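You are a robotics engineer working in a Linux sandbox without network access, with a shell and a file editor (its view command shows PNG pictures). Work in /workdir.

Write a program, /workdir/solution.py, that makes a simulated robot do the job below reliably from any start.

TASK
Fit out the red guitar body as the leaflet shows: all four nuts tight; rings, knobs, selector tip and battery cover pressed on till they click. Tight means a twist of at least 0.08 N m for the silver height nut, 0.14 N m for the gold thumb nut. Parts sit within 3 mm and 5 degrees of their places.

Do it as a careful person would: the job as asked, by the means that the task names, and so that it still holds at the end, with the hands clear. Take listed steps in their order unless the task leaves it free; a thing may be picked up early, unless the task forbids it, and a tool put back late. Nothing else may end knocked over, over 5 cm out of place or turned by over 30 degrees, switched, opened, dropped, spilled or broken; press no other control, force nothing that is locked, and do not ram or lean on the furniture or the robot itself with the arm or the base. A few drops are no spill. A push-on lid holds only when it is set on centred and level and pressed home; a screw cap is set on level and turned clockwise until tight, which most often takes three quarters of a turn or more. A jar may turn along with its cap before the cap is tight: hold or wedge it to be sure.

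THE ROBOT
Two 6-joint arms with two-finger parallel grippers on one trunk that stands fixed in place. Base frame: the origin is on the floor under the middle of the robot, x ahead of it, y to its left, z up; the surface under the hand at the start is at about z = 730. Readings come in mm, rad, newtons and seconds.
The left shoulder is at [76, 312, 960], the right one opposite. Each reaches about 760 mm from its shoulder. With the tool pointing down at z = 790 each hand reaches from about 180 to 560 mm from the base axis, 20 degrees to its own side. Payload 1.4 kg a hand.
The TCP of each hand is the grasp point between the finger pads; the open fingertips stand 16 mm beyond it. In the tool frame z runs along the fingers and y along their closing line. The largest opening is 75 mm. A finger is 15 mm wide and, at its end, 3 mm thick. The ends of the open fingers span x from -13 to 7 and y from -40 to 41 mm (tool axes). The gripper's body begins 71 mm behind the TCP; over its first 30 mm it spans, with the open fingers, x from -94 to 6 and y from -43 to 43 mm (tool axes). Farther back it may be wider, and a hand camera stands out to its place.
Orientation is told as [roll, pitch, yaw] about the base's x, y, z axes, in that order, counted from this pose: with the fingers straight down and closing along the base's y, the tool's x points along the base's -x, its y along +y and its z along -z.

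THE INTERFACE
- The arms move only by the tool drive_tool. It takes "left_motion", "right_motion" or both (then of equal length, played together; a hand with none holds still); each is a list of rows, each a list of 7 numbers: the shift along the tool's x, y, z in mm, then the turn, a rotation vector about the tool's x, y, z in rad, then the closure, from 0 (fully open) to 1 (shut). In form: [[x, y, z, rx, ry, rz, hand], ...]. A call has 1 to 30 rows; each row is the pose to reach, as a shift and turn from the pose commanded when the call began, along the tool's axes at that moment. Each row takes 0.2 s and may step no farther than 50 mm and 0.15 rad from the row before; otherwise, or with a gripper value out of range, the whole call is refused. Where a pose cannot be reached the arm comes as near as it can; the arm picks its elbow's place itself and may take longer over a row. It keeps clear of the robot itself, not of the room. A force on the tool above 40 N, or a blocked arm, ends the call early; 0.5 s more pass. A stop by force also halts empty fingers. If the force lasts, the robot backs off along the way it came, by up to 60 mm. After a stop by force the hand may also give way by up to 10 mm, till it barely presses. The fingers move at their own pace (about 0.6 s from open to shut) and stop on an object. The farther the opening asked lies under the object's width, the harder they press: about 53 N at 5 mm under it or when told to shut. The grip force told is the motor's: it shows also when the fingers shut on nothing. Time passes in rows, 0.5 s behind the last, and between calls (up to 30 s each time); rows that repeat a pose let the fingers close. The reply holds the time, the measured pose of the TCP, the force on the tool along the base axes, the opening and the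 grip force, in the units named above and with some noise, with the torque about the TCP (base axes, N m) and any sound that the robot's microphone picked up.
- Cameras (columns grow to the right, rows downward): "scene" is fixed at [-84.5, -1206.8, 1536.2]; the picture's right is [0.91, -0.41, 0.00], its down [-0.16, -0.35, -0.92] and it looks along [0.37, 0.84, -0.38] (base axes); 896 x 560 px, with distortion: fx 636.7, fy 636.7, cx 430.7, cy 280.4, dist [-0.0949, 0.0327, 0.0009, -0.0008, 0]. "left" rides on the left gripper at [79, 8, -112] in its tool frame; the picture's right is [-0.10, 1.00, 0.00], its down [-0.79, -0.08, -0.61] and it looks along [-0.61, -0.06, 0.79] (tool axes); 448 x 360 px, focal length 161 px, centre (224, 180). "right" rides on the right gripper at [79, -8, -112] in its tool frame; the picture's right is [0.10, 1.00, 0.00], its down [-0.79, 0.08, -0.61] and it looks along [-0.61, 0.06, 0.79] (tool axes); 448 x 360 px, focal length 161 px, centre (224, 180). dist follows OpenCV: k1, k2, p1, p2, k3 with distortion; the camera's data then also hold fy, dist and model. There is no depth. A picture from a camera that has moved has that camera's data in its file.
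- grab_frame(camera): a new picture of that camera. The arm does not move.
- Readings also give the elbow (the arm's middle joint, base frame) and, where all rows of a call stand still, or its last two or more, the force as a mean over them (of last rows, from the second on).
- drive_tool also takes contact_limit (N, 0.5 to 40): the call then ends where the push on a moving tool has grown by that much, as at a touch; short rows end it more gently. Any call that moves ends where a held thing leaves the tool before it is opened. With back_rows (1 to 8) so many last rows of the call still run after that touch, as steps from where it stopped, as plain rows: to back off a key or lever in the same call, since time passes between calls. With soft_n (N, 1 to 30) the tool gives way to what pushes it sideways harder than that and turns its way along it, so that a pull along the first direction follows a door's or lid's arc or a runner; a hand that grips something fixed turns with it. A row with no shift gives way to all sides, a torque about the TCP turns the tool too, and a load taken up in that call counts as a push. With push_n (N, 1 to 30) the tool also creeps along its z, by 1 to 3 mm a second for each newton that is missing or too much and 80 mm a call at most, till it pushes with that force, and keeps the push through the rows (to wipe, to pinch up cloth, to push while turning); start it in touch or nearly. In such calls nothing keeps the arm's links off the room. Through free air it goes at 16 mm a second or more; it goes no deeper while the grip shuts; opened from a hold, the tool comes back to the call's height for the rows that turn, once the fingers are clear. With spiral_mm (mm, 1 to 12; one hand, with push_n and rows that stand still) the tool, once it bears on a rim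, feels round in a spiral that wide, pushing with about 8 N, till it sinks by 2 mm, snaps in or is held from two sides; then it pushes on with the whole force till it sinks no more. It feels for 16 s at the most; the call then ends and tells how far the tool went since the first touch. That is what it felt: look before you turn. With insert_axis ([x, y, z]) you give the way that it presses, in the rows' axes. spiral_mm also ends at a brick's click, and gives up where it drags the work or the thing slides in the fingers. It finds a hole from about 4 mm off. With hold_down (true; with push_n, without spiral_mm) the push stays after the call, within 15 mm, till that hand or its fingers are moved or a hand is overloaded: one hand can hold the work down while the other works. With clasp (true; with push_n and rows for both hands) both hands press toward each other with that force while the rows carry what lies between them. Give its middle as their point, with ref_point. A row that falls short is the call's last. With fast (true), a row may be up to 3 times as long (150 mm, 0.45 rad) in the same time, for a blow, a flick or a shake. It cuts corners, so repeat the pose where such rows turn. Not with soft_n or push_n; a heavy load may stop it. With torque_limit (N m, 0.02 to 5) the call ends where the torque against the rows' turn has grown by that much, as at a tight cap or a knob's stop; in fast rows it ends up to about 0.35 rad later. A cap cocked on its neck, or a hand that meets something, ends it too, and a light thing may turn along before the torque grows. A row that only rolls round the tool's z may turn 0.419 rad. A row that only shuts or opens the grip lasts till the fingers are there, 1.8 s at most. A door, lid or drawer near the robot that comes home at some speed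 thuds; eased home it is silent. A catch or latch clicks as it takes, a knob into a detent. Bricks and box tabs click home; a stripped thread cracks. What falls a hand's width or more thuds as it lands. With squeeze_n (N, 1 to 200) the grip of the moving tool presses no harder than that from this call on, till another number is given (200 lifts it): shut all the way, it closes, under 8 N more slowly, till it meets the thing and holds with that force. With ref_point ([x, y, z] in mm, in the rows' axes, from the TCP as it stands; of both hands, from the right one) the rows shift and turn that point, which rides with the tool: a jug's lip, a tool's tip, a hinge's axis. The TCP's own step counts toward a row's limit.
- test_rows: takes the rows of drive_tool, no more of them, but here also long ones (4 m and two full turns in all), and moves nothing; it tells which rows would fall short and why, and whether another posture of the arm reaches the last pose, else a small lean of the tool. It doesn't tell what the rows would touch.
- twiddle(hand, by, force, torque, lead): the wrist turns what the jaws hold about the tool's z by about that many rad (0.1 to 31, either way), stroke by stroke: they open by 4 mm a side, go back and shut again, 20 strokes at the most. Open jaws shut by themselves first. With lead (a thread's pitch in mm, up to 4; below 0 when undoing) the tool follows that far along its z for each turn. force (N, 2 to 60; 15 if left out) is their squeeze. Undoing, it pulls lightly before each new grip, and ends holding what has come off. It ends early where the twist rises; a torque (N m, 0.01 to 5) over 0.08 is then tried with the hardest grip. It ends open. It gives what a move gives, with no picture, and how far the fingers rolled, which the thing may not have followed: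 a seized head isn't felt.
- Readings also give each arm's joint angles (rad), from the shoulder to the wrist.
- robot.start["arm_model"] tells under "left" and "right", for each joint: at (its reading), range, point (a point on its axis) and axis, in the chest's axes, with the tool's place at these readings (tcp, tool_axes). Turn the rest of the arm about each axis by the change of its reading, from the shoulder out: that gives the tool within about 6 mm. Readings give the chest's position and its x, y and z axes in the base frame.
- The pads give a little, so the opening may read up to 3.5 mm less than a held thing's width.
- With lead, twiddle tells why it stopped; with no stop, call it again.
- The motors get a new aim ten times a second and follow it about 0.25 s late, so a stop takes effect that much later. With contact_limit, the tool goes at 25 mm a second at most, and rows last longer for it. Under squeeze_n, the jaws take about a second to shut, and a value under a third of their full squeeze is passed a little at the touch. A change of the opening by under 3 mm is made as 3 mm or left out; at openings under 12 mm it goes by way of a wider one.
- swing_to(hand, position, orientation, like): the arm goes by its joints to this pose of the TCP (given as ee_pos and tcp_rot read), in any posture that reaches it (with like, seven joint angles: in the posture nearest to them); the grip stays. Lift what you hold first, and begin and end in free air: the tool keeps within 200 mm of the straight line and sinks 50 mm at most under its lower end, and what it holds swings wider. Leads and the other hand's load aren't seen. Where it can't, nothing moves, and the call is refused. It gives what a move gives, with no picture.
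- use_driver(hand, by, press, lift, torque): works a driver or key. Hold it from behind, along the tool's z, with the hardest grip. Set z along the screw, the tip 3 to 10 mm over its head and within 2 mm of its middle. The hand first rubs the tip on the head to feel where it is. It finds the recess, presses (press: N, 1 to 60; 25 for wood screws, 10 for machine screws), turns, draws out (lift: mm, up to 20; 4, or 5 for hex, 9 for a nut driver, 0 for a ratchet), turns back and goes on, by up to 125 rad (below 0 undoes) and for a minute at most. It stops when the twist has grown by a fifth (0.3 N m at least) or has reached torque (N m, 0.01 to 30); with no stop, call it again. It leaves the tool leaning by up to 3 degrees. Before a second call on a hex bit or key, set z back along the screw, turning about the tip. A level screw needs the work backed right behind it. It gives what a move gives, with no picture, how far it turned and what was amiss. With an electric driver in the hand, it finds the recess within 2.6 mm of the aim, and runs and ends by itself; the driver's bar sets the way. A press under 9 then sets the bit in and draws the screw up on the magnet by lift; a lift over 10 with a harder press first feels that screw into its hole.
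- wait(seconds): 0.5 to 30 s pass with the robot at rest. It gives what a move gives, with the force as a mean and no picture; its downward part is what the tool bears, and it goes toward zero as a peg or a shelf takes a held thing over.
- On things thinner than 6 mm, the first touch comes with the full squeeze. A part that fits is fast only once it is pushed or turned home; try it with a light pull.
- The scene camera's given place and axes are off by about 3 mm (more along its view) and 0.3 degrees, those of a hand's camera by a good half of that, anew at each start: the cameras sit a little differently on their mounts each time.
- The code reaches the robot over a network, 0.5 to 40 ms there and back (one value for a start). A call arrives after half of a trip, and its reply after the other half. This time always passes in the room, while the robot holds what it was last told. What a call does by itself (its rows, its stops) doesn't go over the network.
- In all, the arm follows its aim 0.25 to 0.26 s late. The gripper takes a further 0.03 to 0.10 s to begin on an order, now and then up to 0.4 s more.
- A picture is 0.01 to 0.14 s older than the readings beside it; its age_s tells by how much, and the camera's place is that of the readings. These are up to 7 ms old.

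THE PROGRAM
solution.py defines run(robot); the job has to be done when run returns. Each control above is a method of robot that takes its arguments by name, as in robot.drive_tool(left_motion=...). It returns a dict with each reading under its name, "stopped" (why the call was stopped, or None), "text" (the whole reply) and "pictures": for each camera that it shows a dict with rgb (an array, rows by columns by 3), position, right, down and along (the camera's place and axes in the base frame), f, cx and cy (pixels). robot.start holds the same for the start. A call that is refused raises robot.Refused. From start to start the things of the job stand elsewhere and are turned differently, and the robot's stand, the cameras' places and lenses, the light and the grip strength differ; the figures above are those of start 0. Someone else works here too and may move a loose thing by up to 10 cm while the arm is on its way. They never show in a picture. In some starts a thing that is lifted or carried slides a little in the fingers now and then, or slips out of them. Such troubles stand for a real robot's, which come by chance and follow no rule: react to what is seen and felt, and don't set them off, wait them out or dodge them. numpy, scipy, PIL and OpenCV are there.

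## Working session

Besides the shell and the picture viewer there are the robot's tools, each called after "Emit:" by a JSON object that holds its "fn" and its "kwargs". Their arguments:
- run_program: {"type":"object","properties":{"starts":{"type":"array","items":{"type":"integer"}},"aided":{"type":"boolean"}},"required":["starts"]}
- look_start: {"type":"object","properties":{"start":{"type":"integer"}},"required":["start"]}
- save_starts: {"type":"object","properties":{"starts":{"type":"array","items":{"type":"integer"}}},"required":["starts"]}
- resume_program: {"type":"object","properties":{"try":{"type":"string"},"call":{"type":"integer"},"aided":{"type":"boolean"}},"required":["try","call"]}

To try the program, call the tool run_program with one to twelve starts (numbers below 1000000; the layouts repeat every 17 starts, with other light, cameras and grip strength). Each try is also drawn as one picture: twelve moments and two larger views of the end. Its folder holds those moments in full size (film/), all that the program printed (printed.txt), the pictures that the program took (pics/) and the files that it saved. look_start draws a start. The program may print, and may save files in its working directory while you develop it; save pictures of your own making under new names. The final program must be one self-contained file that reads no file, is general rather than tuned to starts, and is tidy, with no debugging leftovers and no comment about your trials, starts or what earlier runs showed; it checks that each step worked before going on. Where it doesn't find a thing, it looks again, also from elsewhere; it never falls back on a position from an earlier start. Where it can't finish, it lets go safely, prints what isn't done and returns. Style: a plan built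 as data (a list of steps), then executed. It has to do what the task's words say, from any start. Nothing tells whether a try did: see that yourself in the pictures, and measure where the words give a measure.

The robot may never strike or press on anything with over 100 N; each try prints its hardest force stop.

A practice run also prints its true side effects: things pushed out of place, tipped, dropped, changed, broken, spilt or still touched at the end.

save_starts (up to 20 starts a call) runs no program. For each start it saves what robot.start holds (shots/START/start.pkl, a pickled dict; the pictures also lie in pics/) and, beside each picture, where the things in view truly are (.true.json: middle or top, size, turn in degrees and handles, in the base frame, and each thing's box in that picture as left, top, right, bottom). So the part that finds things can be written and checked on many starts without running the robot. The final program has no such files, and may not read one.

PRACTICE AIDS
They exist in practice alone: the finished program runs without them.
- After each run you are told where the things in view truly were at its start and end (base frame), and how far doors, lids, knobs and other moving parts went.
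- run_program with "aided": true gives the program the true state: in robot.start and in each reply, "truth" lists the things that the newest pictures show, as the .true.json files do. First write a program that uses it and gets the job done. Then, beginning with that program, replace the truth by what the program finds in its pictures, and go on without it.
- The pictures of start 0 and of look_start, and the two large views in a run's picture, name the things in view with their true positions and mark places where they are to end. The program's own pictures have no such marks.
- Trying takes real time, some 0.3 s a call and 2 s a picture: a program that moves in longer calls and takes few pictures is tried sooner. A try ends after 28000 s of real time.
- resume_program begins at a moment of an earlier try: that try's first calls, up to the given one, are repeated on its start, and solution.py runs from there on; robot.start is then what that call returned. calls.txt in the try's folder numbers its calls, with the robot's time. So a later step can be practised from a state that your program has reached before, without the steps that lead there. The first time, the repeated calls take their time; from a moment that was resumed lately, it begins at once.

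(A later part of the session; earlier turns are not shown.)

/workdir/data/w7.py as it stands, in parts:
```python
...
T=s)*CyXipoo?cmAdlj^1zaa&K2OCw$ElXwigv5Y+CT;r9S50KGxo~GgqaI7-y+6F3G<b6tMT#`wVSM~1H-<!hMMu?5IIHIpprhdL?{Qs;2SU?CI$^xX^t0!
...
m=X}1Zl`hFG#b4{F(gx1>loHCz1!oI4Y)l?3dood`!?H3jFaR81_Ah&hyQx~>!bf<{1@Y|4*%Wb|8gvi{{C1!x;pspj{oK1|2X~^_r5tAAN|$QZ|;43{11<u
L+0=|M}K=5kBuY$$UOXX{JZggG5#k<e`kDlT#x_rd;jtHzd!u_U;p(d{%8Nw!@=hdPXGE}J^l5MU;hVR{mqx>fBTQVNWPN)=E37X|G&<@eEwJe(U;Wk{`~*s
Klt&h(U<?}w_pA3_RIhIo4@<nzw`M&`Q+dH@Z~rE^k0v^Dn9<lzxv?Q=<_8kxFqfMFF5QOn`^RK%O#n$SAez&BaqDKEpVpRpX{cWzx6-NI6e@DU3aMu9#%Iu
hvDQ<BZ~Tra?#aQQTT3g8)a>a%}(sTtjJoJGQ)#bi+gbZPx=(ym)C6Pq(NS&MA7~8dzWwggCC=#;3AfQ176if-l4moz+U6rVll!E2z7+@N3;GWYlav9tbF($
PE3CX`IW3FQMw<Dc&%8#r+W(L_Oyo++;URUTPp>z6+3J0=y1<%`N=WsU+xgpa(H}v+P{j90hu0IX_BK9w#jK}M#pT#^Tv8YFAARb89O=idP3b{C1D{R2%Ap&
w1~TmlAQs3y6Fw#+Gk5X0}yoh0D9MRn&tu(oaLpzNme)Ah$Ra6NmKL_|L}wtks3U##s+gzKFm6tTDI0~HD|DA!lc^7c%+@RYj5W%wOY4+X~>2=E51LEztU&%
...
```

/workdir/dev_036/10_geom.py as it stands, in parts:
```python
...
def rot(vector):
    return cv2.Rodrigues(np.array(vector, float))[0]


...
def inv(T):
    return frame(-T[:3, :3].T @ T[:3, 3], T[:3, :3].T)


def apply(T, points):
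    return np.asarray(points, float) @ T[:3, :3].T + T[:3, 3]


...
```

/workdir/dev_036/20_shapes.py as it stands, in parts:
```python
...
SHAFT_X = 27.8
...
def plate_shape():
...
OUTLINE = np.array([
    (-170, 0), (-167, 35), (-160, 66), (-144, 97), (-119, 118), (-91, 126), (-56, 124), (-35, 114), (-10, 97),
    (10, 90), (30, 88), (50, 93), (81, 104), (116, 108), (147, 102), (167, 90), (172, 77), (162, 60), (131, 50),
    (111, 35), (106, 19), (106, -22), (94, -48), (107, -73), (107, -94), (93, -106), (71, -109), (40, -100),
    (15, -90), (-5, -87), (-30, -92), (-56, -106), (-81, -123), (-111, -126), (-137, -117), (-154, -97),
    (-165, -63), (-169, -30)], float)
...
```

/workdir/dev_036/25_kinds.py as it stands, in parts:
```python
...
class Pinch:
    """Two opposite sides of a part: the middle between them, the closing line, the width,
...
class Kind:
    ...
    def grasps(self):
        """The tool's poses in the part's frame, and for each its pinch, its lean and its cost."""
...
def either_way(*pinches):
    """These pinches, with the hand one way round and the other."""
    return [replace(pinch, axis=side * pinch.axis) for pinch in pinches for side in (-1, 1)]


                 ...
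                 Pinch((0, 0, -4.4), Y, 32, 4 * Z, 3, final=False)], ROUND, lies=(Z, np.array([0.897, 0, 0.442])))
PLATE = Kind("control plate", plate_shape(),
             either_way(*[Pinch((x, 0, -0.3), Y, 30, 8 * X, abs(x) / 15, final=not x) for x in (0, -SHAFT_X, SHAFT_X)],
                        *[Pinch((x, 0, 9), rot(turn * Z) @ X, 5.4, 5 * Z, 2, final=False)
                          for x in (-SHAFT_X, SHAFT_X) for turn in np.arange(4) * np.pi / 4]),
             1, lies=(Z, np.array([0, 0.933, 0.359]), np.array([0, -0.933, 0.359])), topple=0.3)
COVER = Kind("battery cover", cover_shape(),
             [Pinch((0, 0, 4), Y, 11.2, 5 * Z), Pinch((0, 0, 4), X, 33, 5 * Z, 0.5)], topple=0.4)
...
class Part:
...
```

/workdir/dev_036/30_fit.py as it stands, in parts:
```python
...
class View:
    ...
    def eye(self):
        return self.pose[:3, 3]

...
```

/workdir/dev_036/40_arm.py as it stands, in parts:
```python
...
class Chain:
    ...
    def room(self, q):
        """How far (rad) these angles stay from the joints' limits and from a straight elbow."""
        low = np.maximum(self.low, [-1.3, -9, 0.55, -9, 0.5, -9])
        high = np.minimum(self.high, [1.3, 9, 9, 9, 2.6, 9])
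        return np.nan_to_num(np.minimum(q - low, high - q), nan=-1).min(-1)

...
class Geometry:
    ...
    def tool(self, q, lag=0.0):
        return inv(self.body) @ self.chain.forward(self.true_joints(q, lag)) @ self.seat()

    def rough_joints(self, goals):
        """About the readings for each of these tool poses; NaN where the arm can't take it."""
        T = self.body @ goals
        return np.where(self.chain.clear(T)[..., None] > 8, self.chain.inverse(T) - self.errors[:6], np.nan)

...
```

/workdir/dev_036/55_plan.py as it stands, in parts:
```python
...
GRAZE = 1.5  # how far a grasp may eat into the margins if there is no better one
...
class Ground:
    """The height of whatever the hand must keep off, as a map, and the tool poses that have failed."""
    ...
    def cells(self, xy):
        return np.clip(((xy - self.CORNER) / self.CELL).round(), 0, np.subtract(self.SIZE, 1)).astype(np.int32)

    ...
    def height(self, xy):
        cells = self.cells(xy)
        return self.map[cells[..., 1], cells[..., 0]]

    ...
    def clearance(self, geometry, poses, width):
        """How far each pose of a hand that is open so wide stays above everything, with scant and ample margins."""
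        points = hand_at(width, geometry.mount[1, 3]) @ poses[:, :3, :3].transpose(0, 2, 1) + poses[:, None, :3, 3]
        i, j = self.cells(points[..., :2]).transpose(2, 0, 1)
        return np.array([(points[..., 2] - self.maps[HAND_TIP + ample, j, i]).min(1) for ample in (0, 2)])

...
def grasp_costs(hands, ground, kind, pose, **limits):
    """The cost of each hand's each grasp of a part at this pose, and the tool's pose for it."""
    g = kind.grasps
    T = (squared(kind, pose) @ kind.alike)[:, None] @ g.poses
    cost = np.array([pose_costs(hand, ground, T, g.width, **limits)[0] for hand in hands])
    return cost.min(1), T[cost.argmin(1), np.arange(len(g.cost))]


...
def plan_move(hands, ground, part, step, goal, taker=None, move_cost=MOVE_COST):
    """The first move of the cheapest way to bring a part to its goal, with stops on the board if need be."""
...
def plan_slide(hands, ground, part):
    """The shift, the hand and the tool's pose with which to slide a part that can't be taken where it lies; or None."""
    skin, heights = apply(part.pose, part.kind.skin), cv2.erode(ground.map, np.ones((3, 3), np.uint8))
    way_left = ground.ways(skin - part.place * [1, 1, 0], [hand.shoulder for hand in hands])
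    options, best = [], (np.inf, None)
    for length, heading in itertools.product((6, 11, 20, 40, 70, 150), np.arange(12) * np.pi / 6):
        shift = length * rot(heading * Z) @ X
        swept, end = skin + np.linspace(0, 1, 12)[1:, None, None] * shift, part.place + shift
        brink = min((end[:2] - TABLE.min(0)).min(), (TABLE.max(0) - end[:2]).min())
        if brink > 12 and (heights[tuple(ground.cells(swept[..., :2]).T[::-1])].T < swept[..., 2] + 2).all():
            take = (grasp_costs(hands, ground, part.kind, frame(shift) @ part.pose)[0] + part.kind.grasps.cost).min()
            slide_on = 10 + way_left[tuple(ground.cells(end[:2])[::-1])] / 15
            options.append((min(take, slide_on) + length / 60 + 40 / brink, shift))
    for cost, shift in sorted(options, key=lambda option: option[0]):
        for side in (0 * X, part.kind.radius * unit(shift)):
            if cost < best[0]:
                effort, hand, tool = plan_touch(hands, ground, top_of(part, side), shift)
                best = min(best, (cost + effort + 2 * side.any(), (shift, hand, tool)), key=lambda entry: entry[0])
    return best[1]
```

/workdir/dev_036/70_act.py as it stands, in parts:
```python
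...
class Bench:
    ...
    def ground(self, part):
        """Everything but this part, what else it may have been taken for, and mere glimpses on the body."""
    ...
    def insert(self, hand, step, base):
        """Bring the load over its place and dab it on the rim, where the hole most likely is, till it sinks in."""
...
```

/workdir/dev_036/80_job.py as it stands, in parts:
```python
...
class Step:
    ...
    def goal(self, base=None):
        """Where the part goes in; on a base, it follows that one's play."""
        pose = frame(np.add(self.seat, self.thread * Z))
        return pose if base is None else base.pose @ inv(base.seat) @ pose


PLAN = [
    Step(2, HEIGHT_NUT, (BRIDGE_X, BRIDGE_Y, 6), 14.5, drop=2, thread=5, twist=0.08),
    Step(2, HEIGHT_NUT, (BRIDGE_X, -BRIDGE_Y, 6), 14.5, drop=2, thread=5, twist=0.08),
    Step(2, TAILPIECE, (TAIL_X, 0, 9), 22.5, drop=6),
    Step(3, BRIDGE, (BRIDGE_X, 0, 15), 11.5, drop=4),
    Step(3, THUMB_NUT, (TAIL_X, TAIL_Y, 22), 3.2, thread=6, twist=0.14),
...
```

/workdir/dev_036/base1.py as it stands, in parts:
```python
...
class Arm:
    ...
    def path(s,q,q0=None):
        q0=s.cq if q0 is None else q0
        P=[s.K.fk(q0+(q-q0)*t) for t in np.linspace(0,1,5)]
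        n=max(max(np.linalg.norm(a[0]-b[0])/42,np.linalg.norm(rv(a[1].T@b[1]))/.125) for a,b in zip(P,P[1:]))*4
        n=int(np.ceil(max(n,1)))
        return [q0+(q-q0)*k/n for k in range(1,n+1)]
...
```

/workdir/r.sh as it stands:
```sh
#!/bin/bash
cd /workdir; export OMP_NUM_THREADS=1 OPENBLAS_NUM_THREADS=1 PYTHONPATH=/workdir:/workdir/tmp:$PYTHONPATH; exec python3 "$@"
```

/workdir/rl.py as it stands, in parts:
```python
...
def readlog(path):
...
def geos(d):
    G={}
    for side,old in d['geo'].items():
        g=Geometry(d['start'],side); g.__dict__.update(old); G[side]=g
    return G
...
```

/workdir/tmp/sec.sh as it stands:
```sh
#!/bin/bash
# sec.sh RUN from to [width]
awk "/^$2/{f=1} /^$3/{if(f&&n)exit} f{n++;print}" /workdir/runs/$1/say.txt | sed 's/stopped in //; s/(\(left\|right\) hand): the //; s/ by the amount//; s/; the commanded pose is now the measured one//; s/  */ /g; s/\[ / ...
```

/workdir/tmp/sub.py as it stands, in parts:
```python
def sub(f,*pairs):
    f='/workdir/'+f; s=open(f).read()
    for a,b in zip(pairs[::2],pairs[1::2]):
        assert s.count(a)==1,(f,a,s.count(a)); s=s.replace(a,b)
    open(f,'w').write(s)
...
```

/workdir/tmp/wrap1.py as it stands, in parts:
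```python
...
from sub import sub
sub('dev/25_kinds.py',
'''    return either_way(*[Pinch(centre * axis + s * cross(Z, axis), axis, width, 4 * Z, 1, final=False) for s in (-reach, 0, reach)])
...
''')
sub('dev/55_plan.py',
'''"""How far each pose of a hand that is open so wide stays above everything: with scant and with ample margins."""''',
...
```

```bash
cd /workdir; cat rl.py | head -60; sed -n 1,200p dev/40_arm.py; cat tmp/e6_*7.txt | tail -12 | cut -c1-200
```

```text
"read run logs"
from lib import *
def readlog(path):
    f=open(path+'/log.pkl','rb'); D=pickle.load(f)
    if 'log' in D: return D
    D['log']=[]
    while True:
        try: e=pickle.load(f)
        except (EOFError,pickle.UnpicklingError): return D
        if e['call']=='geo': D['geo']=e['geo']; D.setdefault('geos',[]).append((len(D['log']),e['geo']))
        else: D['log'].append(e)
def picture(e):
    p=dict(next(iter(e['reply']['pictures'].values()))); p['rgb']=cv2.imdecode(p['rgb'],1); return p
def geos(d):
    G={}
    for side,old in d['geo'].items():
        g=Geometry(d['start'],side); g.__dict__.update(old); G[side]=g
    return G
def pose_at(G,e,side): return G[side].tool(G[side].chain.inverse(read_pose(e['reply'],side)))

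# ---------------------------------------------------------------- the arms

JOINTS = [0, 1, 3, 4, 5, 6]  # the readings of the six real joints
STIFFNESS = np.array([80, 80, 80, 10, 10, 10.0])  # N m per rad
FRICTION = np.array([0.51, 0.97, 0.23, 0.12, 0.13, 0.13])  # N m in each joint without a load
LOAD_FRICTION = np.array([0, 0.133, 0.197, 0.06, 0.21, 0])  # and the share of its load that adds to it
DROOP = np.array([0, 0.028, 0.07, 0, 0, 0])  # the share of its load that a motor does not make up for
FLEX = np.array([0, 0.06, 0.043, 0.083, 0.083, 0])  # how far a link bends for each rad that its joint trails
HAND_BALLS = np.array([[87, 0, -116, 34], [-40, 0, -62, 86], [-15, 0, -7, 52], [-53, 0, -163, 44.0]])  # middle, radius
TRUNK_CORNER = (154.0, 846.0)  # x and z of the edge of the block that the arms stand on


def read_pose(reply, side):
    roll, pitch, yaw = reply[side + "_tcp_rot"]
    return frame(reply[side + "_ee_pos"], rot(yaw * Z) @ rot(pitch * Y) @ rot(roll * X) @ DOWN)


class Chain:
    """The kinematics of one arm: a turning shoulder, three joints in one plane, and a wrist."""

    def __init__(self, start, side):
        model = start["arm_model"][side]
        self.low, self.high = np.array(model["range"])[JOINTS].T
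        self.points = np.array(model["point"])[JOINTS] + start["chest position"]
        self.axes = unit(np.array(model["axis"])[JOINTS])
        self.tool = frame(np.add(model["tcp"], start["chest position"]), np.array(model["tool_axes"]).T)
        self.tool, axes, self.points = self.links(-np.array(model["at"])[JOINTS])
        self.axes, self.tool[:3, :3] = axes.round(), self.tool[:3, :3].round()
        self.mirror, self.shoulder = -self.axes[0, 2], self.points[0]
        self.points[:, 1] = self.shoulder[1]
        self.points[4] = self.points[5] = self.points[3] + Z * (self.points[4, 2] - self.points[3, 2])
        self.wrist = apply(inv(self.tool), self.points[4]) * [1, 0, 1]
        self.tool[:3, 3] = self.points[4] - self.tool[:3, :3] @ self.wrist

    def links(self, q):
        """The tool's pose, and each joint's axis and place."""
        R, t, axes, points = np.eye(3), np.zeros(3), [], []
        for axis, point, turn in zip(self.axes, self.points, q):
            axes.append(R @ axis)
            points.append(R @ point + t)
            R = R @ rot(axis * turn)
            t = points[-1] - R @ point
        return frame(t, R) @ self.tool, np.array(axes), np.array(points)

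    def forward(self, q):
        return self.links(q)[0]

    def jacobian(self, q, origin=None):
        T, axes, points = self.links(q)
        return np.vstack([cross(axes, (T[:3, 3] if origin is None else origin) - points).T, axes.T])

    def inverse(self, T):
        """The joint angles for one pose or many; NaN where it is too far or too near."""
        offset, upper, fore, hand = np.diff(self.points[:5], axis=0)
        wrist = T[..., :3, :3] @ self.wrist + T[..., :3, 3] - self.shoulder
        azimuth = np.arctan2(wrist[..., 1], wrist[..., 0])
        c, s = np.cos(azimuth)[..., None], np.sin(azimuth)[..., None]
        out, side, up = c * T[..., 0, :3] + s * T[..., 1, :3], c * T[..., 1, :3] - s * T[..., 0, :3], T[..., 2, :3]
        pitch = np.arctan2(out[..., 2], up[..., 2]) % (2 * np.pi)
        swing = np.arccos(np.clip(-self.mirror * side[..., 2], -1, 1))
        u = np.cos(pitch)[..., None] * out - np.sin(pitch)[..., None] * up
        roll = self.mirror * np.arctan2(u[..., 1], u[..., 0])
        r = np.hypot(wrist[..., 0], wrist[..., 1]) - offset[0] - hand[2] * np.sin(pitch)
        z = wrist[..., 2] - offset[2] - hand[2] * np.cos(pitch)
        a, b = np.linalg.norm(upper), np.linalg.norm(fore)
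        cosine = (r * r + z * z - a * a - b * b) / (2 * a * b)
        bend = np.arccos(np.where(np.abs(cosine) <= 1, cosine, np.nan))
        lift = np.arctan2(r, z) - np.arctan2(b * np.sin(bend), a + b * np.cos(bend))
        elbow = bend - np.arctan2(fore[0], fore[2])
        return np.stack([-self.mirror * azimuth, lift, elbow, pitch - lift - elbow, swing, roll], -1)

    def room(self, q):
        """How far (rad) these angles stay from the joints' limits and from a straight elbow."""
        low = np.maximum(self.low, [-1.3, -9, 0.55, -9, 0.5, -9])
        high = np.minimum(self.high, [1.3, 9, 9, 9, 2.6, 9])
        return np.nan_to_num(np.minimum(q - low, high - q), nan=-1).min(-1)

    def clear(self, T):
        """How far the hand at each pose stays from the trunk, and its camera from the shoulder."""
        balls = HAND_BALLS[:, :3] @ np.swapaxes(T[..., :3, :3], -1, -2) + T[..., None, :3, 3]
        trunk = np.linalg.norm(np.maximum(balls[..., ::2] - TRUNK_CORNER, 0), axis=-1) - HAND_BALLS[:, 3]
        return np.minimum(trunk.min(-1), np.linalg.norm(balls[..., 0, :2] - self.shoulder[:2], axis=-1) - 95)

    def friction(self, q):
        """How far each joint trails its command while it moves."""
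        return (FRICTION + LOAD_FRICTION * np.abs(self.gravity(q))) / STIFFNESS

    def gravity(self, q):
        """Roughly the weight's torque (N m) about each joint."""
        T, axes, points = self.links(q)
        masses = [(1.3, points[2], 2), (1.0, points[3], 3), (0.9, apply(T, [-44, 0, -125]), 6)]
        return sum(-0.00981 * m * cross(axes, p - points)[:, 2] * (np.arange(6) < n) for m, p, n in masses)


def camera_pose(picture):
    axes = np.c_[picture["right"], picture["down"], picture["along"]]
    return frame(picture["position"], rot(rotvec(axes)))


class Geometry:
    """Where a hand and its camera truly are over the board, given what the motors read.

    The unknowns are the pose of the robot's base, each joint's offset and sag, the first joint's play, the tool's
    seat and the body's shift between its pegs. They are learnt from sightings of the body and the board.
    """

    SPREAD = np.r_[0.01, [0.03] * 2, [0.05] * 3, 0.002, 0.002, 0.008, 0.01, 0.1,
                   [0.3] * 3, [0.002] * 3, 0.3, 0.3, 0.001]
    USUAL = np.r_[np.zeros(6), 0.001, 0, 0.01, 0.02, -0.5, np.zeros(9)]
    BASE_SPREAD = np.array([30, 30, 3, 0.01, 0.01, 0.1])

    def __init__(self, start, side):
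        self.chain = Chain(start, side)
        self.mount = inv(read_pose(start, side)) @ camera_pose(start["pictures"][side])
        self.mount[:3, 3] = 79, 7.7 * self.chain.mirror, -112.4
        self.reset(frame([0, 0, BODY_Z]))

    def reset(self, body):
        """Start anew from a rough pose of the body in the base frame."""
        self.body, self.errors, self.lessons = body, self.USUAL, 0
        self.cov = np.diag(np.r_[self.BASE_SPREAD, self.SPREAD] ** 2)
        self.loosen(0, 0)

    def loosen(self, board, body):
        """Sum up the sightings so far, and allow that the board, and the body on it, have since moved about so far."""
        self.cov[:6, :6] += spread([board, board, 0], [0, 0, board / 400])
        self.cov[-3:, -3:] += np.diag([body, body, body / 170]) ** 2
        self.prior, self.sightings = (self.body, self.errors, np.linalg.inv(self.cov)), []

    def basis(self, q, lag):
        return np.c_[np.eye(6), np.diag(self.chain.gravity(q))[:, 1:5], np.eye(6)[:, 0] * lag]

    def true_joints(self, q, lag):
        return q - FLEX * lag + self.basis(q, lag) @ self.errors[:11]

    def seat(self):
        return frame(self.errors[11:14], rot(self.errors[14:17]))

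    def marks(self, on_body):
        """The pose of the body's marks, or of the board's."""
        return frame([*self.errors[17:19], 0], rot(self.errors[19] * Z)) if on_body else np.eye(4)

    def tool(self, q, lag=0.0):
        return inv(self.body) @ self.chain.forward(self.true_joints(q, lag)) @ self.seat()

    def rough_joints(self, goals):
        """About the readings for each of these tool poses; NaN where the arm can't take it."""
        T = self.body @ goals
        return np.where(self.chain.clear(T)[..., None] > 8, self.chain.inverse(T) - self.errors[:6], np.nan)

    def joints(self, goal):
        """The readings at which the tool is truly at the goal."""
        q = self.chain.inverse(self.body @ goal @ inv(self.seat()))
        return q - self.basis(q - self.errors[:6], 0.0) @ self.errors[:11] if np.isfinite(q).all() else q

    def slope(self, q, lag, origin=np.zeros(3), on_body=False):
        """How the unknowns move a frame at this origin that rides with the hand, over the board or over the body."""
        basis, T = self.basis(q, lag), self.tool(q, lag)
        back = np.kron(np.eye(2), self.body[:3, :3].T)
        joints = back @ self.chain.jacobian(self.true_joints(q, lag), apply(self.body, origin))
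        seat = carry(T[:3, 3], origin) @ np.kron(np.eye(2), T[:3, :3])
        wobble = joints * [8e-4, 8e-4, 8e-4, 2e-3, 2e-3, 2e-3]
        away = -carry(np.zeros(3), origin)
        rates = np.c_[away @ back, joints @ basis, seat, away[:, [0, 1, 5]] * on_body]
        return rates, wobble @ wobble.T + spread(0.2, 5e-4)

    def doubt(self, q, lag, origin=np.zeros(3), on_body=False):
        """The covariance of where the hand's camera sees a frame at the origin."""
        J, noise = self.slope(q, lag, origin, on_body)
        return J @ self.cov @ J.T + noise

    def learn(self, q, lag, camera, result, on_body):
        """Take in a fit of marks to a picture that was taken to be from this camera pose."""
        weight = result.information @ np.linalg.inv(np.eye(6) + self.slope(q, lag)[1] @ result.information)
        self.sightings.append((q, lag, inv(camera) @ result.pose, weight, on_body))
        self.lessons += 1
        for _ in range(2):
            body, errors, A = self.prior
            b = A @ np.r_[twist_to(self.body, body), errors - self.errors]
            for q, lag, seen, weight, on_body in self.sightings:
                miss = twist_to(self.marks(on_body), self.tool(q, lag) @ self.mount @ seen)
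                J = self.slope(q, lag, on_body=on_body)[0]
                weight = weight / max(1, miss @ weight @ miss / 12) ** 0.5
                A, b = A + J.T @ weight @ J, b - J.T @ weight @ miss
            self.cov = np.linalg.inv(A)
            step = self.cov @ b
            self.body, self.errors = nudge(self.body, step[:6]), self.errors + step[6:]

    def fit_mount(self, pictures, width):
        """Find the camera's place on the hand from the outline of the open fingers."""
        pieces = [(shape.outline_only(), T) for shape, T in hand_pieces(width)[:2]]
        views = [View(picture, self.mount) for picture in pictures]
        result = fit(views, pieces, np.eye(4), spread(1.7, 0.002), (7, 5, 3, 2))
        if result.score > 0.5:
            self.mount = inv(result.pose) @ self.mount
```

```bash
cd /workdir; cat > tmp/far.py <<'EOF'
from rl import *
import types
d=readlog('/workdir/runs/036_start213'); G=geos(d)
ex=[e for e in d['log'] if e.get('tag')=='examine' and e['kind']=='control plate'][-1]
pose=ex['pose']; print(pose.round(2))
g=G['right']; print(g.body.round(2), apply(inv(g.body),g.chain.shoulder), g.chain.low,g.chain.high, np.diff(g.chain.points,axis=0), g.chain.wrist)
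hand=types.SimpleNamespace(geometry=g,chain=g.chain)
gr=Ground([])
n=400000
R=Rotation.random(n).as_matrix(); T=np.tile(np.eye(4),(n,1,1)); T[:,:3,:3]=R
for p in [pose[:3,3]+[0,0,10],pose[:3,3]+[35,0,10],pose[:3,3]+[35,-10,10],np.array([271,190,-25]),np.array([271,175,-25]),np.array([271,160,-25])]:
    T[:,:3,3]=p-R[:,:,2]*12
    tilt=np.arccos(-R[:,2,2]); q=g.rough_joints(T); room=g.chain.room(q)
    ok=np.flatnonzero((room>0.0)&(tilt<1.6))
    cl=gr.clearance(g,T[ok[:20000]],10.)[0]; ok=ok[:20000]
    good=ok[cl>-1]
    print(p.round(),len(ok),'min tilt %.2f'%(tilt[ok].min() if len(ok) else -1),'clear',len(good), (np.percentile(tilt[good],[0,50,100]).round(2), np.percentile(np.abs(R[good,2,1]),[0,50,100]).round(2), room[good].max()) if len(good) else '')
EOF
./r.sh tmp/far.py; cat tmp/e6_*7.txt | tail -12 | cut -c1-200
```

```text
[[ -1.     0.02  -0.05 272.68]
 [ -0.06  -0.36   0.93 208.25]
 [  0.     0.93   0.36 -33.28]
 [  0.     0.     0.     1.  ]]
[[ -0.     1.     0.01 473.12]
 [ -1.    -0.    -0.    43.43]
 [ -0.    -0.01   1.   774.39]
 [  0.     0.     0.     1.  ]] [ 343.52 -414.49  139.82] [-2.58 -1.54  0.03 -1.54  0.03 -2.06] [3.02 2.06 3.05 1.54 3.11 2.06] [[ 19.94   0.    40.9 ]
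 [  0.07   0.   264.02]
 [-60.03   0.   244.97]
 [  0.     0.    74.04]
 [  0.     0.     0.  ]] [ -44.04    0.   -166.27]
[273. 208. -23.] 20000 min tilt 0.32 clear 6531 (array([0.32, 0.86, 1.25]), array([0.  , 0.59, 0.94]), np.float64(0.9942562004621351))
[308. 208. -23.] 20000 min tilt 0.32 clear 7424 (array([0.32, 0.85, 1.23]), array([0.  , 0.57, 0.93]), np.float64(1.003827531384923))
[308. 198. -23.] 20000 min tilt 0.28 clear 8014 (array([0.28, 0.84, 1.23]), array([0.  , 0.54, 0.93]), np.float64(1.0336080523691067))
[271 190 -25] 20000 min tilt 0.27 clear 7497 (array([0.27, 0.82, 1.22]), array([0.  , 0.54, 0.92]), np.float64(1.0437554244393128))
[271 175 -25] 20000 min tilt 0.19 clear 8261 (array([0.19, 0.79, 1.21]), array([0.  , 0.51, 0.92]), np.float64(1.0497013520310958))
[271 160 -25] 20000 min tilt 0.16 clear 8891 (array([0.16, 0.76, 1.2 ]), array([0.  , 0.47, 0.92]), np.float64(1.0491387695623864))
```

```bash
cd /workdir; grep -n "LEAFLET\|^TABLE\|^BOARD\|SHAFT_X =" dev/20_shapes.py dev/50_body.py | head; grep -n -A14 "def plate_shape" dev/20_shapes.py; cat > tmp/far.py <<'EOF'
from rl import *
import types
d=readlog('/workdir/runs/036_start213'); G=geos(d)
ex=[e for e in d['log'] if e.get('tag')=='examine' and e['kind']=='control plate'][-1]
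pose=ex['pose']
hands=[types.SimpleNamespace(geometry=g,chain=g.chain,shoulder=apply(inv(g.body),g.chain.shoulder),side=s) for s,g in G.items()]
gr=Ground([]); part=Part(PLATE,pose)
take,tools=grasp_costs(hands,gr,PLATE,pose,graze=2*GRAZE); print(take.min(1))
take,tools=grasp_costs(hands,gr,PLATE,pose,graze=40); j=take[1].argmin(); print(take.min(1),tools[1,j].round(2))
skin=apply(pose,PLATE.skin); print(skin.min(0),skin.max(0),(gr.height(skin[:,:2])-skin[:,2]).max())
print(plan_slide(hands,gr,part))
EOF
./r.sh tmp/far.py; cat tmp/e6_*7.txt | tail -12 | cut -c1-200
```

```text
dev/20_shapes.py:4:TABLE_Z, BOARD_Z, BODY_Z = 730.0, 742.0, 778.0
dev/20_shapes.py:5:SHAFT_X = 27.8
dev/20_shapes.py:106:BOARD, TABLE = rectangle(850, 330, 3.2, -20.1), rectangle(1400, 470, 0, 15)
dev/20_shapes.py:107:LEAFLET_X, LEAFLET_Y, LEAFLET_SLOPE = 240, 198, 3.0  # the room that the leaflet takes as it leans behind the board
dev/20_shapes.py:160:BOARD_MARKS = [(Shape(10).mark(BOARD, BOARD_Z - BODY_Z, weight=0.7), np.eye(4))]
dev/20_shapes.py:161:LEAFLET = Shape().solid((rectangle(2 * LEAFLET_X, 100, 0, LEAFLET_Y + 50), TABLE_Z - BODY_Z),
dev/20_shapes.py:162:                        (rectangle(2 * LEAFLET_X, 10, 0, LEAFLET_Y + 95), 280), weight=0)
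dev/20_shapes.py:163:FIXTURES = [(BODY, np.eye(4)), (LEAFLET, np.eye(4))]
23:def plate_shape():
24-    square, arched = rectangle(97.6, 29.9, corner=6.5), rectangle(97.6, 29.9, corner=13)
25-    shape = Shape().prism(np.vstack([square[square[:, 0] < 0], arched[arched[:, 0] > 0]]), -2, 1.0)
26-    for x in (-SHAFT_X, SHAFT_X):
27-        shape.lathe((8.5, -16.5), (10, -15), (10, -2), x=x, weight=0.5).lathe((5.3, 1), (5.3, 3), x=x, weight=0)
28-        shape.lathe((2.7, 1), (2.7, 13.6), (1, 16.5), x=x, weight=1.5)
29-    return shape.rounded(-0.1)
30-
31-
32-def selector_shape():
33-    shape = Shape(2).lathe((8.6, -21), (8.6, -5), weight=0.6).lathe((16, -5), (16, -3.7))
34-    return shape.lathe((7.5, -3.7), (7.5, 4.5)).lathe((1.8, 4.5), (1.8, 18.5), (0.7, 20.5), weight=1.5)
35-
36-
37-def battery_shape():
[inf inf]
[inf inf] [[ -1.    -0.02   0.05 271.89]
 [ -0.06   0.36  -0.93 221.95]
 [  0.    -0.93  -0.36 -28.  ]
 [  0.     0.     0.     1.  ]]
[224.04 188.93 -47.89] [321.55 225.12 -18.97] 91.89172733140565
None
```

```bash
cd /workdir; ls runs | grep -E "start(4|21|38|55|72|89|106|123|140|157|174|191|208)$"; cat tmp/e6_*7.txt | tail -12 | cut -c1-200
```

```text
004_start4
007_start4
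013_start4
014_start4
015_start4
017_start21
031_start140
032_start157
032_start174
033_start4
```

```bash
cd /workdir; tmp/sec.sh 032_start174 "^bridge" "^thumb" 160 | head -30; ./r.sh tmp/pv.py 033_start4 ".*" -20 165 -40 150 12; ls runs/033_start4; head -c 1500 runs/033_start4/say.txt
```

```text
bridge t 1491 call 665 real 902 cpu 61
 seen [-0.03] [0.61] [-68.7 157.3 -43. ] T0 err [-1.1 -0.6 0. ] trueT 0
 seen [0.26] [0.61] [-78.8 158.1 -43. ] T0 err [-11.2 0.2 0. ] trueT 0
 plan inf take inf onward 5.7 stops 0
 seen [-1.07] [0.1] [-74.2 113.7 5. ] T180 err [-6.5 -44.2 48. ] trueT 0
 seen [-0.79] [0.09] [-90.5 113.9 7. ] T90 err [-22.8 -44. 50. ] trueT 0
 seen [-0.56] [0.1] [-65.7 119.4 7. ] T90 err [1.9 -38.5 50. ] trueT 0
 seen [0.13] [0.59] [-69.6 157.1 -43. ] T0 err [-2. -0.8 0. ] trueT 0
 searching for the bridge
 seen [0.47] [0.64] [-69.1 156.9 -43. ] T0 err [-1.5 -1. 0. ] trueT 0
 plan inf take inf onward 5.7 stops 0
 slide by [-70. 0. 0.] left tilt 57
 miss [-0.9 4.5 11.6] z -13.4 F [5.8, 0.1, 8.5] w 0.0
 miss [1.1 0.3 -4.5] z -29.5 F [9.4, -4.8, -1.7] w 0.0
 miss [5.1 -1.7 -3. ] z -28.0 F [12.4, -6.5, -1.7] w 0.0
 TROUBLE no way was found to take the bridge | 
 seen [0.16] [0.71] [-69.3 156.9 -43. ] T0 err [-1.6 -1. 0. ] trueT 0
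 plan inf take inf onward 5.7 stops 0
 seen [0.07] [0.5] [-68.8 153. -43. ] T0 err [-1.1 -4.9 0. ] trueT 0
 seen [0.29] [0.56] [-68.4 157.7 -43. ] T0 err [-0.7 -0.2 0. ] trueT 0
 plan inf take inf onward 5.7 stops 0
 slide by [-150. 0. 0.] left tilt 57
 miss [-0.5 3.2 12.2] z -12.9 F [-2.8, 1.2, 8.4] w 0.0
 miss [1.5 -0.9 -4.2] z -29.3 F [9.7, -5.9, -1.8] w 0.0
 miss [5.8 -2.9 -2.6] z -27.6 F [11.5, -5.1, -2.3] w 0.0
 miss [-2.8 -3.3 -1.9] z -26.9 F [9.3, -2.7, -0.8] w 0.0
 miss [-1.5 -1.1 -1.8] z -26.9 F [-10.9, -2.3, 7.8] w 0.0
 ring has moved from [-231.3 86.7 -32. ] to [-280.8 86.7 -32. ]
 seen [-0.14] [0.46] [-250.7 136.5 -18.8] T145 err [-183.1 -21.4 24.2] trueT 0
 seen [-0.44] [0.29] [-249.1 121. -27.2] T110 err [-181.4 -36.9 15.8] trueT 0
picsTraceback (most recent call last):
  File "/workdir/tmp/pv.py", line 17, in <module>
    for v in views(sys.argv[1],sys.argv[2]):
             ~~~~~^^^^^^^^^^^^^^^^^^^^^^^^^
  File "/workdir/tmp/pv.py", line 5, in views
    d=readlog('/workdir/runs/'+run); G=geos(d); snaps=d['geos']; pose={}; width={}; on=False; out=[]
  File "/workdir/rl.py", line 4, in readlog
    f=open(path+'/log.pkl','rb'); D=pickle.load(f)
FileNotFoundError: [Errno 2] No such file or directory: '/workdir/runs/033_start4/log.pkl'
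head: cannot open 'runs/033_start4/say.txt' for reading: No such file or directory
```

View /workdir/tmp/a.png

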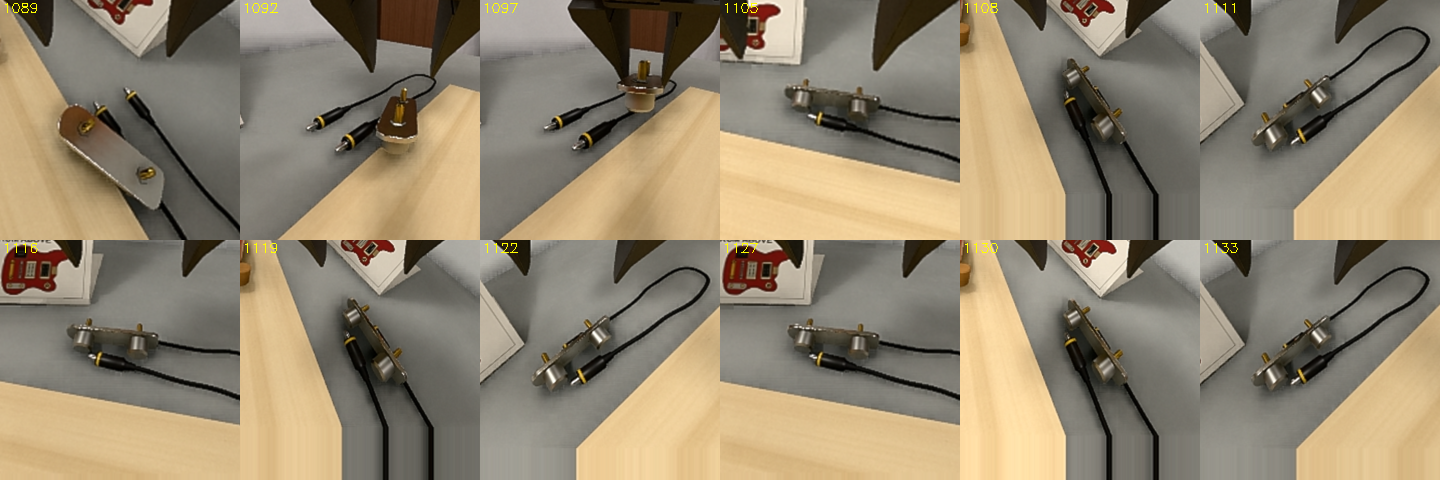

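```bash
cd /workdir; ./r.sh tmp/pv.py 032_start174 "bridge" -68 157 -43 110 18; grep -n "OUTLINE" dev/20_shapes.py | head -3; ./r.sh - <<'EOF'
from rl import *
print(OUTLINE[OUTLINE[:,1]>60].round().tolist())
d=readlog('/workdir/runs/032_start174'); G=geos(d)
print([apply(inv(g.body),g.chain.shoulder).round() for g in G.values()])
ex=[e for e in d['log'] if e.get('tag')=='examine' and e['kind']=='bridge'][0]; print(ex['pose'].round(2))
EOF
```

```text
100:OUTLINE = np.array([
136:        x, y = OUTLINE.T
138:            self.prism(OUTLINE[part], BOARD_Z - BODY_Z, -0.5, weight=0)
[[-160.0, 66.0], [-144.0, 97.0], [-119.0, 118.0], [-91.0, 126.0], [-56.0, 124.0], [-35.0, 114.0], [-10.0, 97.0], [10.0, 90.0], [30.0, 88.0], [50.0, 93.0], [81.0, 104.0], [116.0, 108.0], [147.0, 102.0], [167.0, 90.0], [172.0, 77.0]]
[array([-357., -510.,  139.]), array([ 245., -502.,  138.])]
[[  0.06  -1.     0.   -68.71]
 [  1.     0.06   0.   157.31]
 [ -0.     0.     1.   -43.  ]
 [  0.     0.     0.     1.  ]]
```

View /workdir/tmp/a.png

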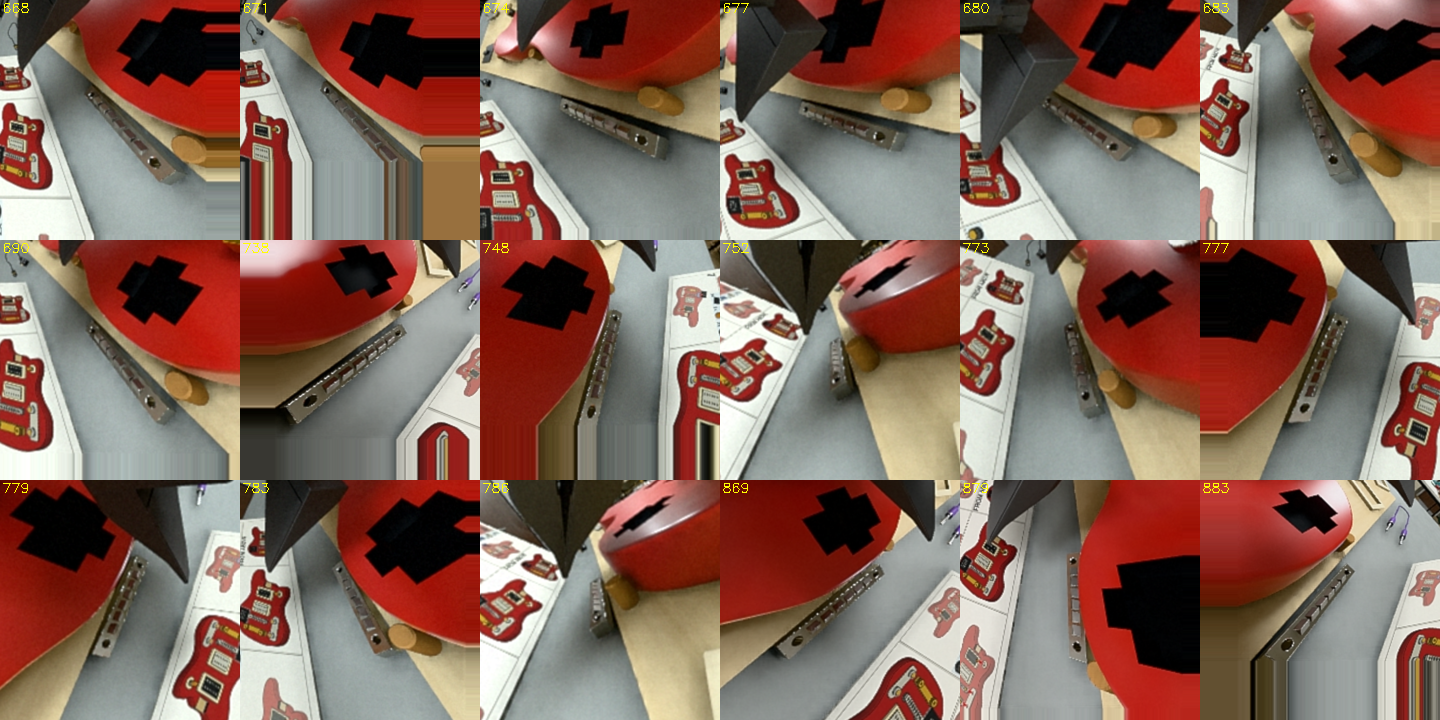

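```bash
cd /workdir; python3 - <<'EOF'
import sys; sys.path.insert(0,'tmp')
from sub import *
sub('dev/25_kinds.py','''PLATE = Kind("control plate", plate_shape(),
             either_way(*[Pinch((x, 0, -0.3), Y, 30, 8 * X, abs(x) / 15, final=not x) for x in (0, -SHAFT_X, SHAFT_X)],
                        *[Pinch((x, 0, 9), rot(turn * Z) @ X, 5.4, 5 * Z, 2, final=False)
                          for x in (-SHAFT_X, SHAFT_X) for turn in np.arange(4) * np.pi / 4]),
             1, lies=(Z, np.array([0, 0.933, 0.359]), np.array([0, -0.933, 0.359])), topple=0.3)
''','''PLATE_LIES = (Z, np.array([0, 0.933, 0.359]), np.array([0, -0.933, 0.359]))
PLATE = Kind("control plate", plate_shape(),
             either_way(*[Pinch((x, 0, -0.3), Y, 30, 8 * X, abs(x) / 15, final=not x) for x in (0, -SHAFT_X, SHAFT_X)],
                        *[Pinch((x, 0, 9), rot(turn * Z) @ X, 5.4, 5 * Z, 2, final=False)
                          for x in (-SHAFT_X, SHAFT_X) for turn in np.arange(4) * np.pi / 4],
                        *[Pinch((x, 0, -9), X, 20, 5 * Z, 5, final=False) for x in (-SHAFT_X, SHAFT_X)]),
             1, lies=PLATE_LIES, rests=PLATE_LIES, topple=0.3)
''')
sub('dev/55_plan.py','''    options, best = [], (np.inf, None)
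    for length''','''    options, best = [], (np.inf, None)

    def sunk(points):
        return heights[tuple(ground.cells(points[..., :2]).T[::-1])].T - points[..., 2]

    for length''','''if brink > 12 and (heights[tuple(ground.cells(swept[..., :2]).T[::-1])].T < swept[..., 2] + 2).all():''','''if brink > 12 and (sunk(swept) <= np.maximum(sunk(skin), 2)).all():''')
EOF
cat lib.py | head -20; cat >> tmp/far.py <<'EOF'
import time
step=[s for s in PLAN if s.kind is PLATE][0]
t=time.process_time(); m=plan_move(hands,gr,part,step,step.goal()); print(time.process_time()-t, len(PLATE.grasps.cost))
if m: print(m.hand.side,m.width,m.tool.round(2),m.target.round(2))
EOF
./r.sh tmp/far.py; cat tmp/e6_*7.txt | tail -12 | cut -c1-200
```

```text
import build,pickle,inspect,time,glob,sys
exec(compile(build.source(),'<lib>','exec'))
from tools import montage
from scipy.spatial import cKDTree
np.set_printoptions(suppress=True,precision=2,linewidth=200)
def campose(pic): return frame(pic['position'],rot(rotvec(np.c_[pic['right'],pic['down'],pic['along']])))
def defaults(f): return {k:v.default for k,v in inspect.signature(f).parameters.items() if isinstance(v.default,float)}
def aspieces(p): return [(p,np.eye(4))] if isinstance(p,Shape) else p
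def refine(make,params,groups,its=4,sd=2.,reach=2,verbose=True,fixed=()):
    "groups: dicts views,pose,cov,prior,screens,arg"
    P=dict(params); keys=[k for k in P if k not in fixed]
    for it in range(its):
        A=np.eye(len(keys))/sd**2; b=np.array([(params[k]-P[k]) for k in keys])/sd**2; sc=[]; cache={}
        for g in groups:
            arg=g.get('arg',())
            if arg not in cache:
                base=aspieces(make(*arg,**P)); pts=lambda pc:np.vstack([apply(T,s.edges[:,:3]) for s,T in pc]); p0=pts(base); D=[]
                for k in keys:
                    p1=pts(aspieces(make(*arg,**{**P,k:P[k]+.01}))); d=(p1[cKDTree(p1).query(p0)[1]]-p0)/.01; d[np.linalg.norm(d,axis=1)>6]=0; D.append(d)
                cache[arg]=(base,cKDTree(p0),np.stack(D,-1))
[ inf 1.77]
[ inf 1.77] [[  0.05  -1.    -0.03 300.98]
 [ -0.81  -0.06   0.59 200.29]
 [ -0.59   0.    -0.81 -21.29]
 [  0.     0.     0.     1.  ]]
[224.04 188.93 -47.89] [321.55 225.12 -18.97] 91.89172733140565
(array([ -0., -40.,   0.]), namespace(geometry=<lib.Geometry object at 0x7f1a1afb0e10>, chain=<lib.Chain object at 0x7f1a072b7390>, shoulder=array([ 343.52, -414.49,  139.82]), side='right'), array([[  0.1 ,  -0.99,  -0.09, 270.36],
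       [ -0.73,  -0.13,   0.67, 196.76],
       [ -0.67,   0.  ,  -0.74,  -2.94],
       [  0.  ,   0.  ,   0.  ,   1.  ]]))
2.4283604289999996 1340
right 20.0 [[  0.05  -1.    -0.03 300.98]
 [ -0.81  -0.06   0.59 200.29]
 [ -0.59   0.    -0.81 -21.29]
 [  0.     0.     0.     1.  ]] [[  -0.      0.36   -0.93  180.  ]
 [  -1.     -0.      0.   -108.  ]
 [   0.      0.93    0.36  -21.28]
 [   0.      0.      0.      1.  ]]
140 [636, 639] tailpiece T 0 err 4.6 T0 [1.03 0.69] [0.8  0.71]
140 [2752] ring T 0 err 5.5 T0 [1.28] [0.84]
140 [2819] selector T 0 err 4.5 T0 [1.16] [0.79]
140 [3099] battery cover T 0 err 4.6 T0 [1.6] [0.75]
140 [3119] battery cover T 0 err 4.6 T0 [1.7] [0.88]
144 [2066, 2068] thumb nut T 0 err 17.6 T90 [0.84 0.53] [0.5  0.45]
144 [2108] thumb nut T 0 err 16.2 T0 [0.92] [0.66]
149 [1202] selector tip T 89 err 4.7 T0 [0.83] [0.72]
166 [1191] selector tip T 89 err 4.4 T0 [0.56] [0.77]
142 bad 9.0 multi bad 2.0 mean 1.100730430574843 s/case 1.2705993199012648
```

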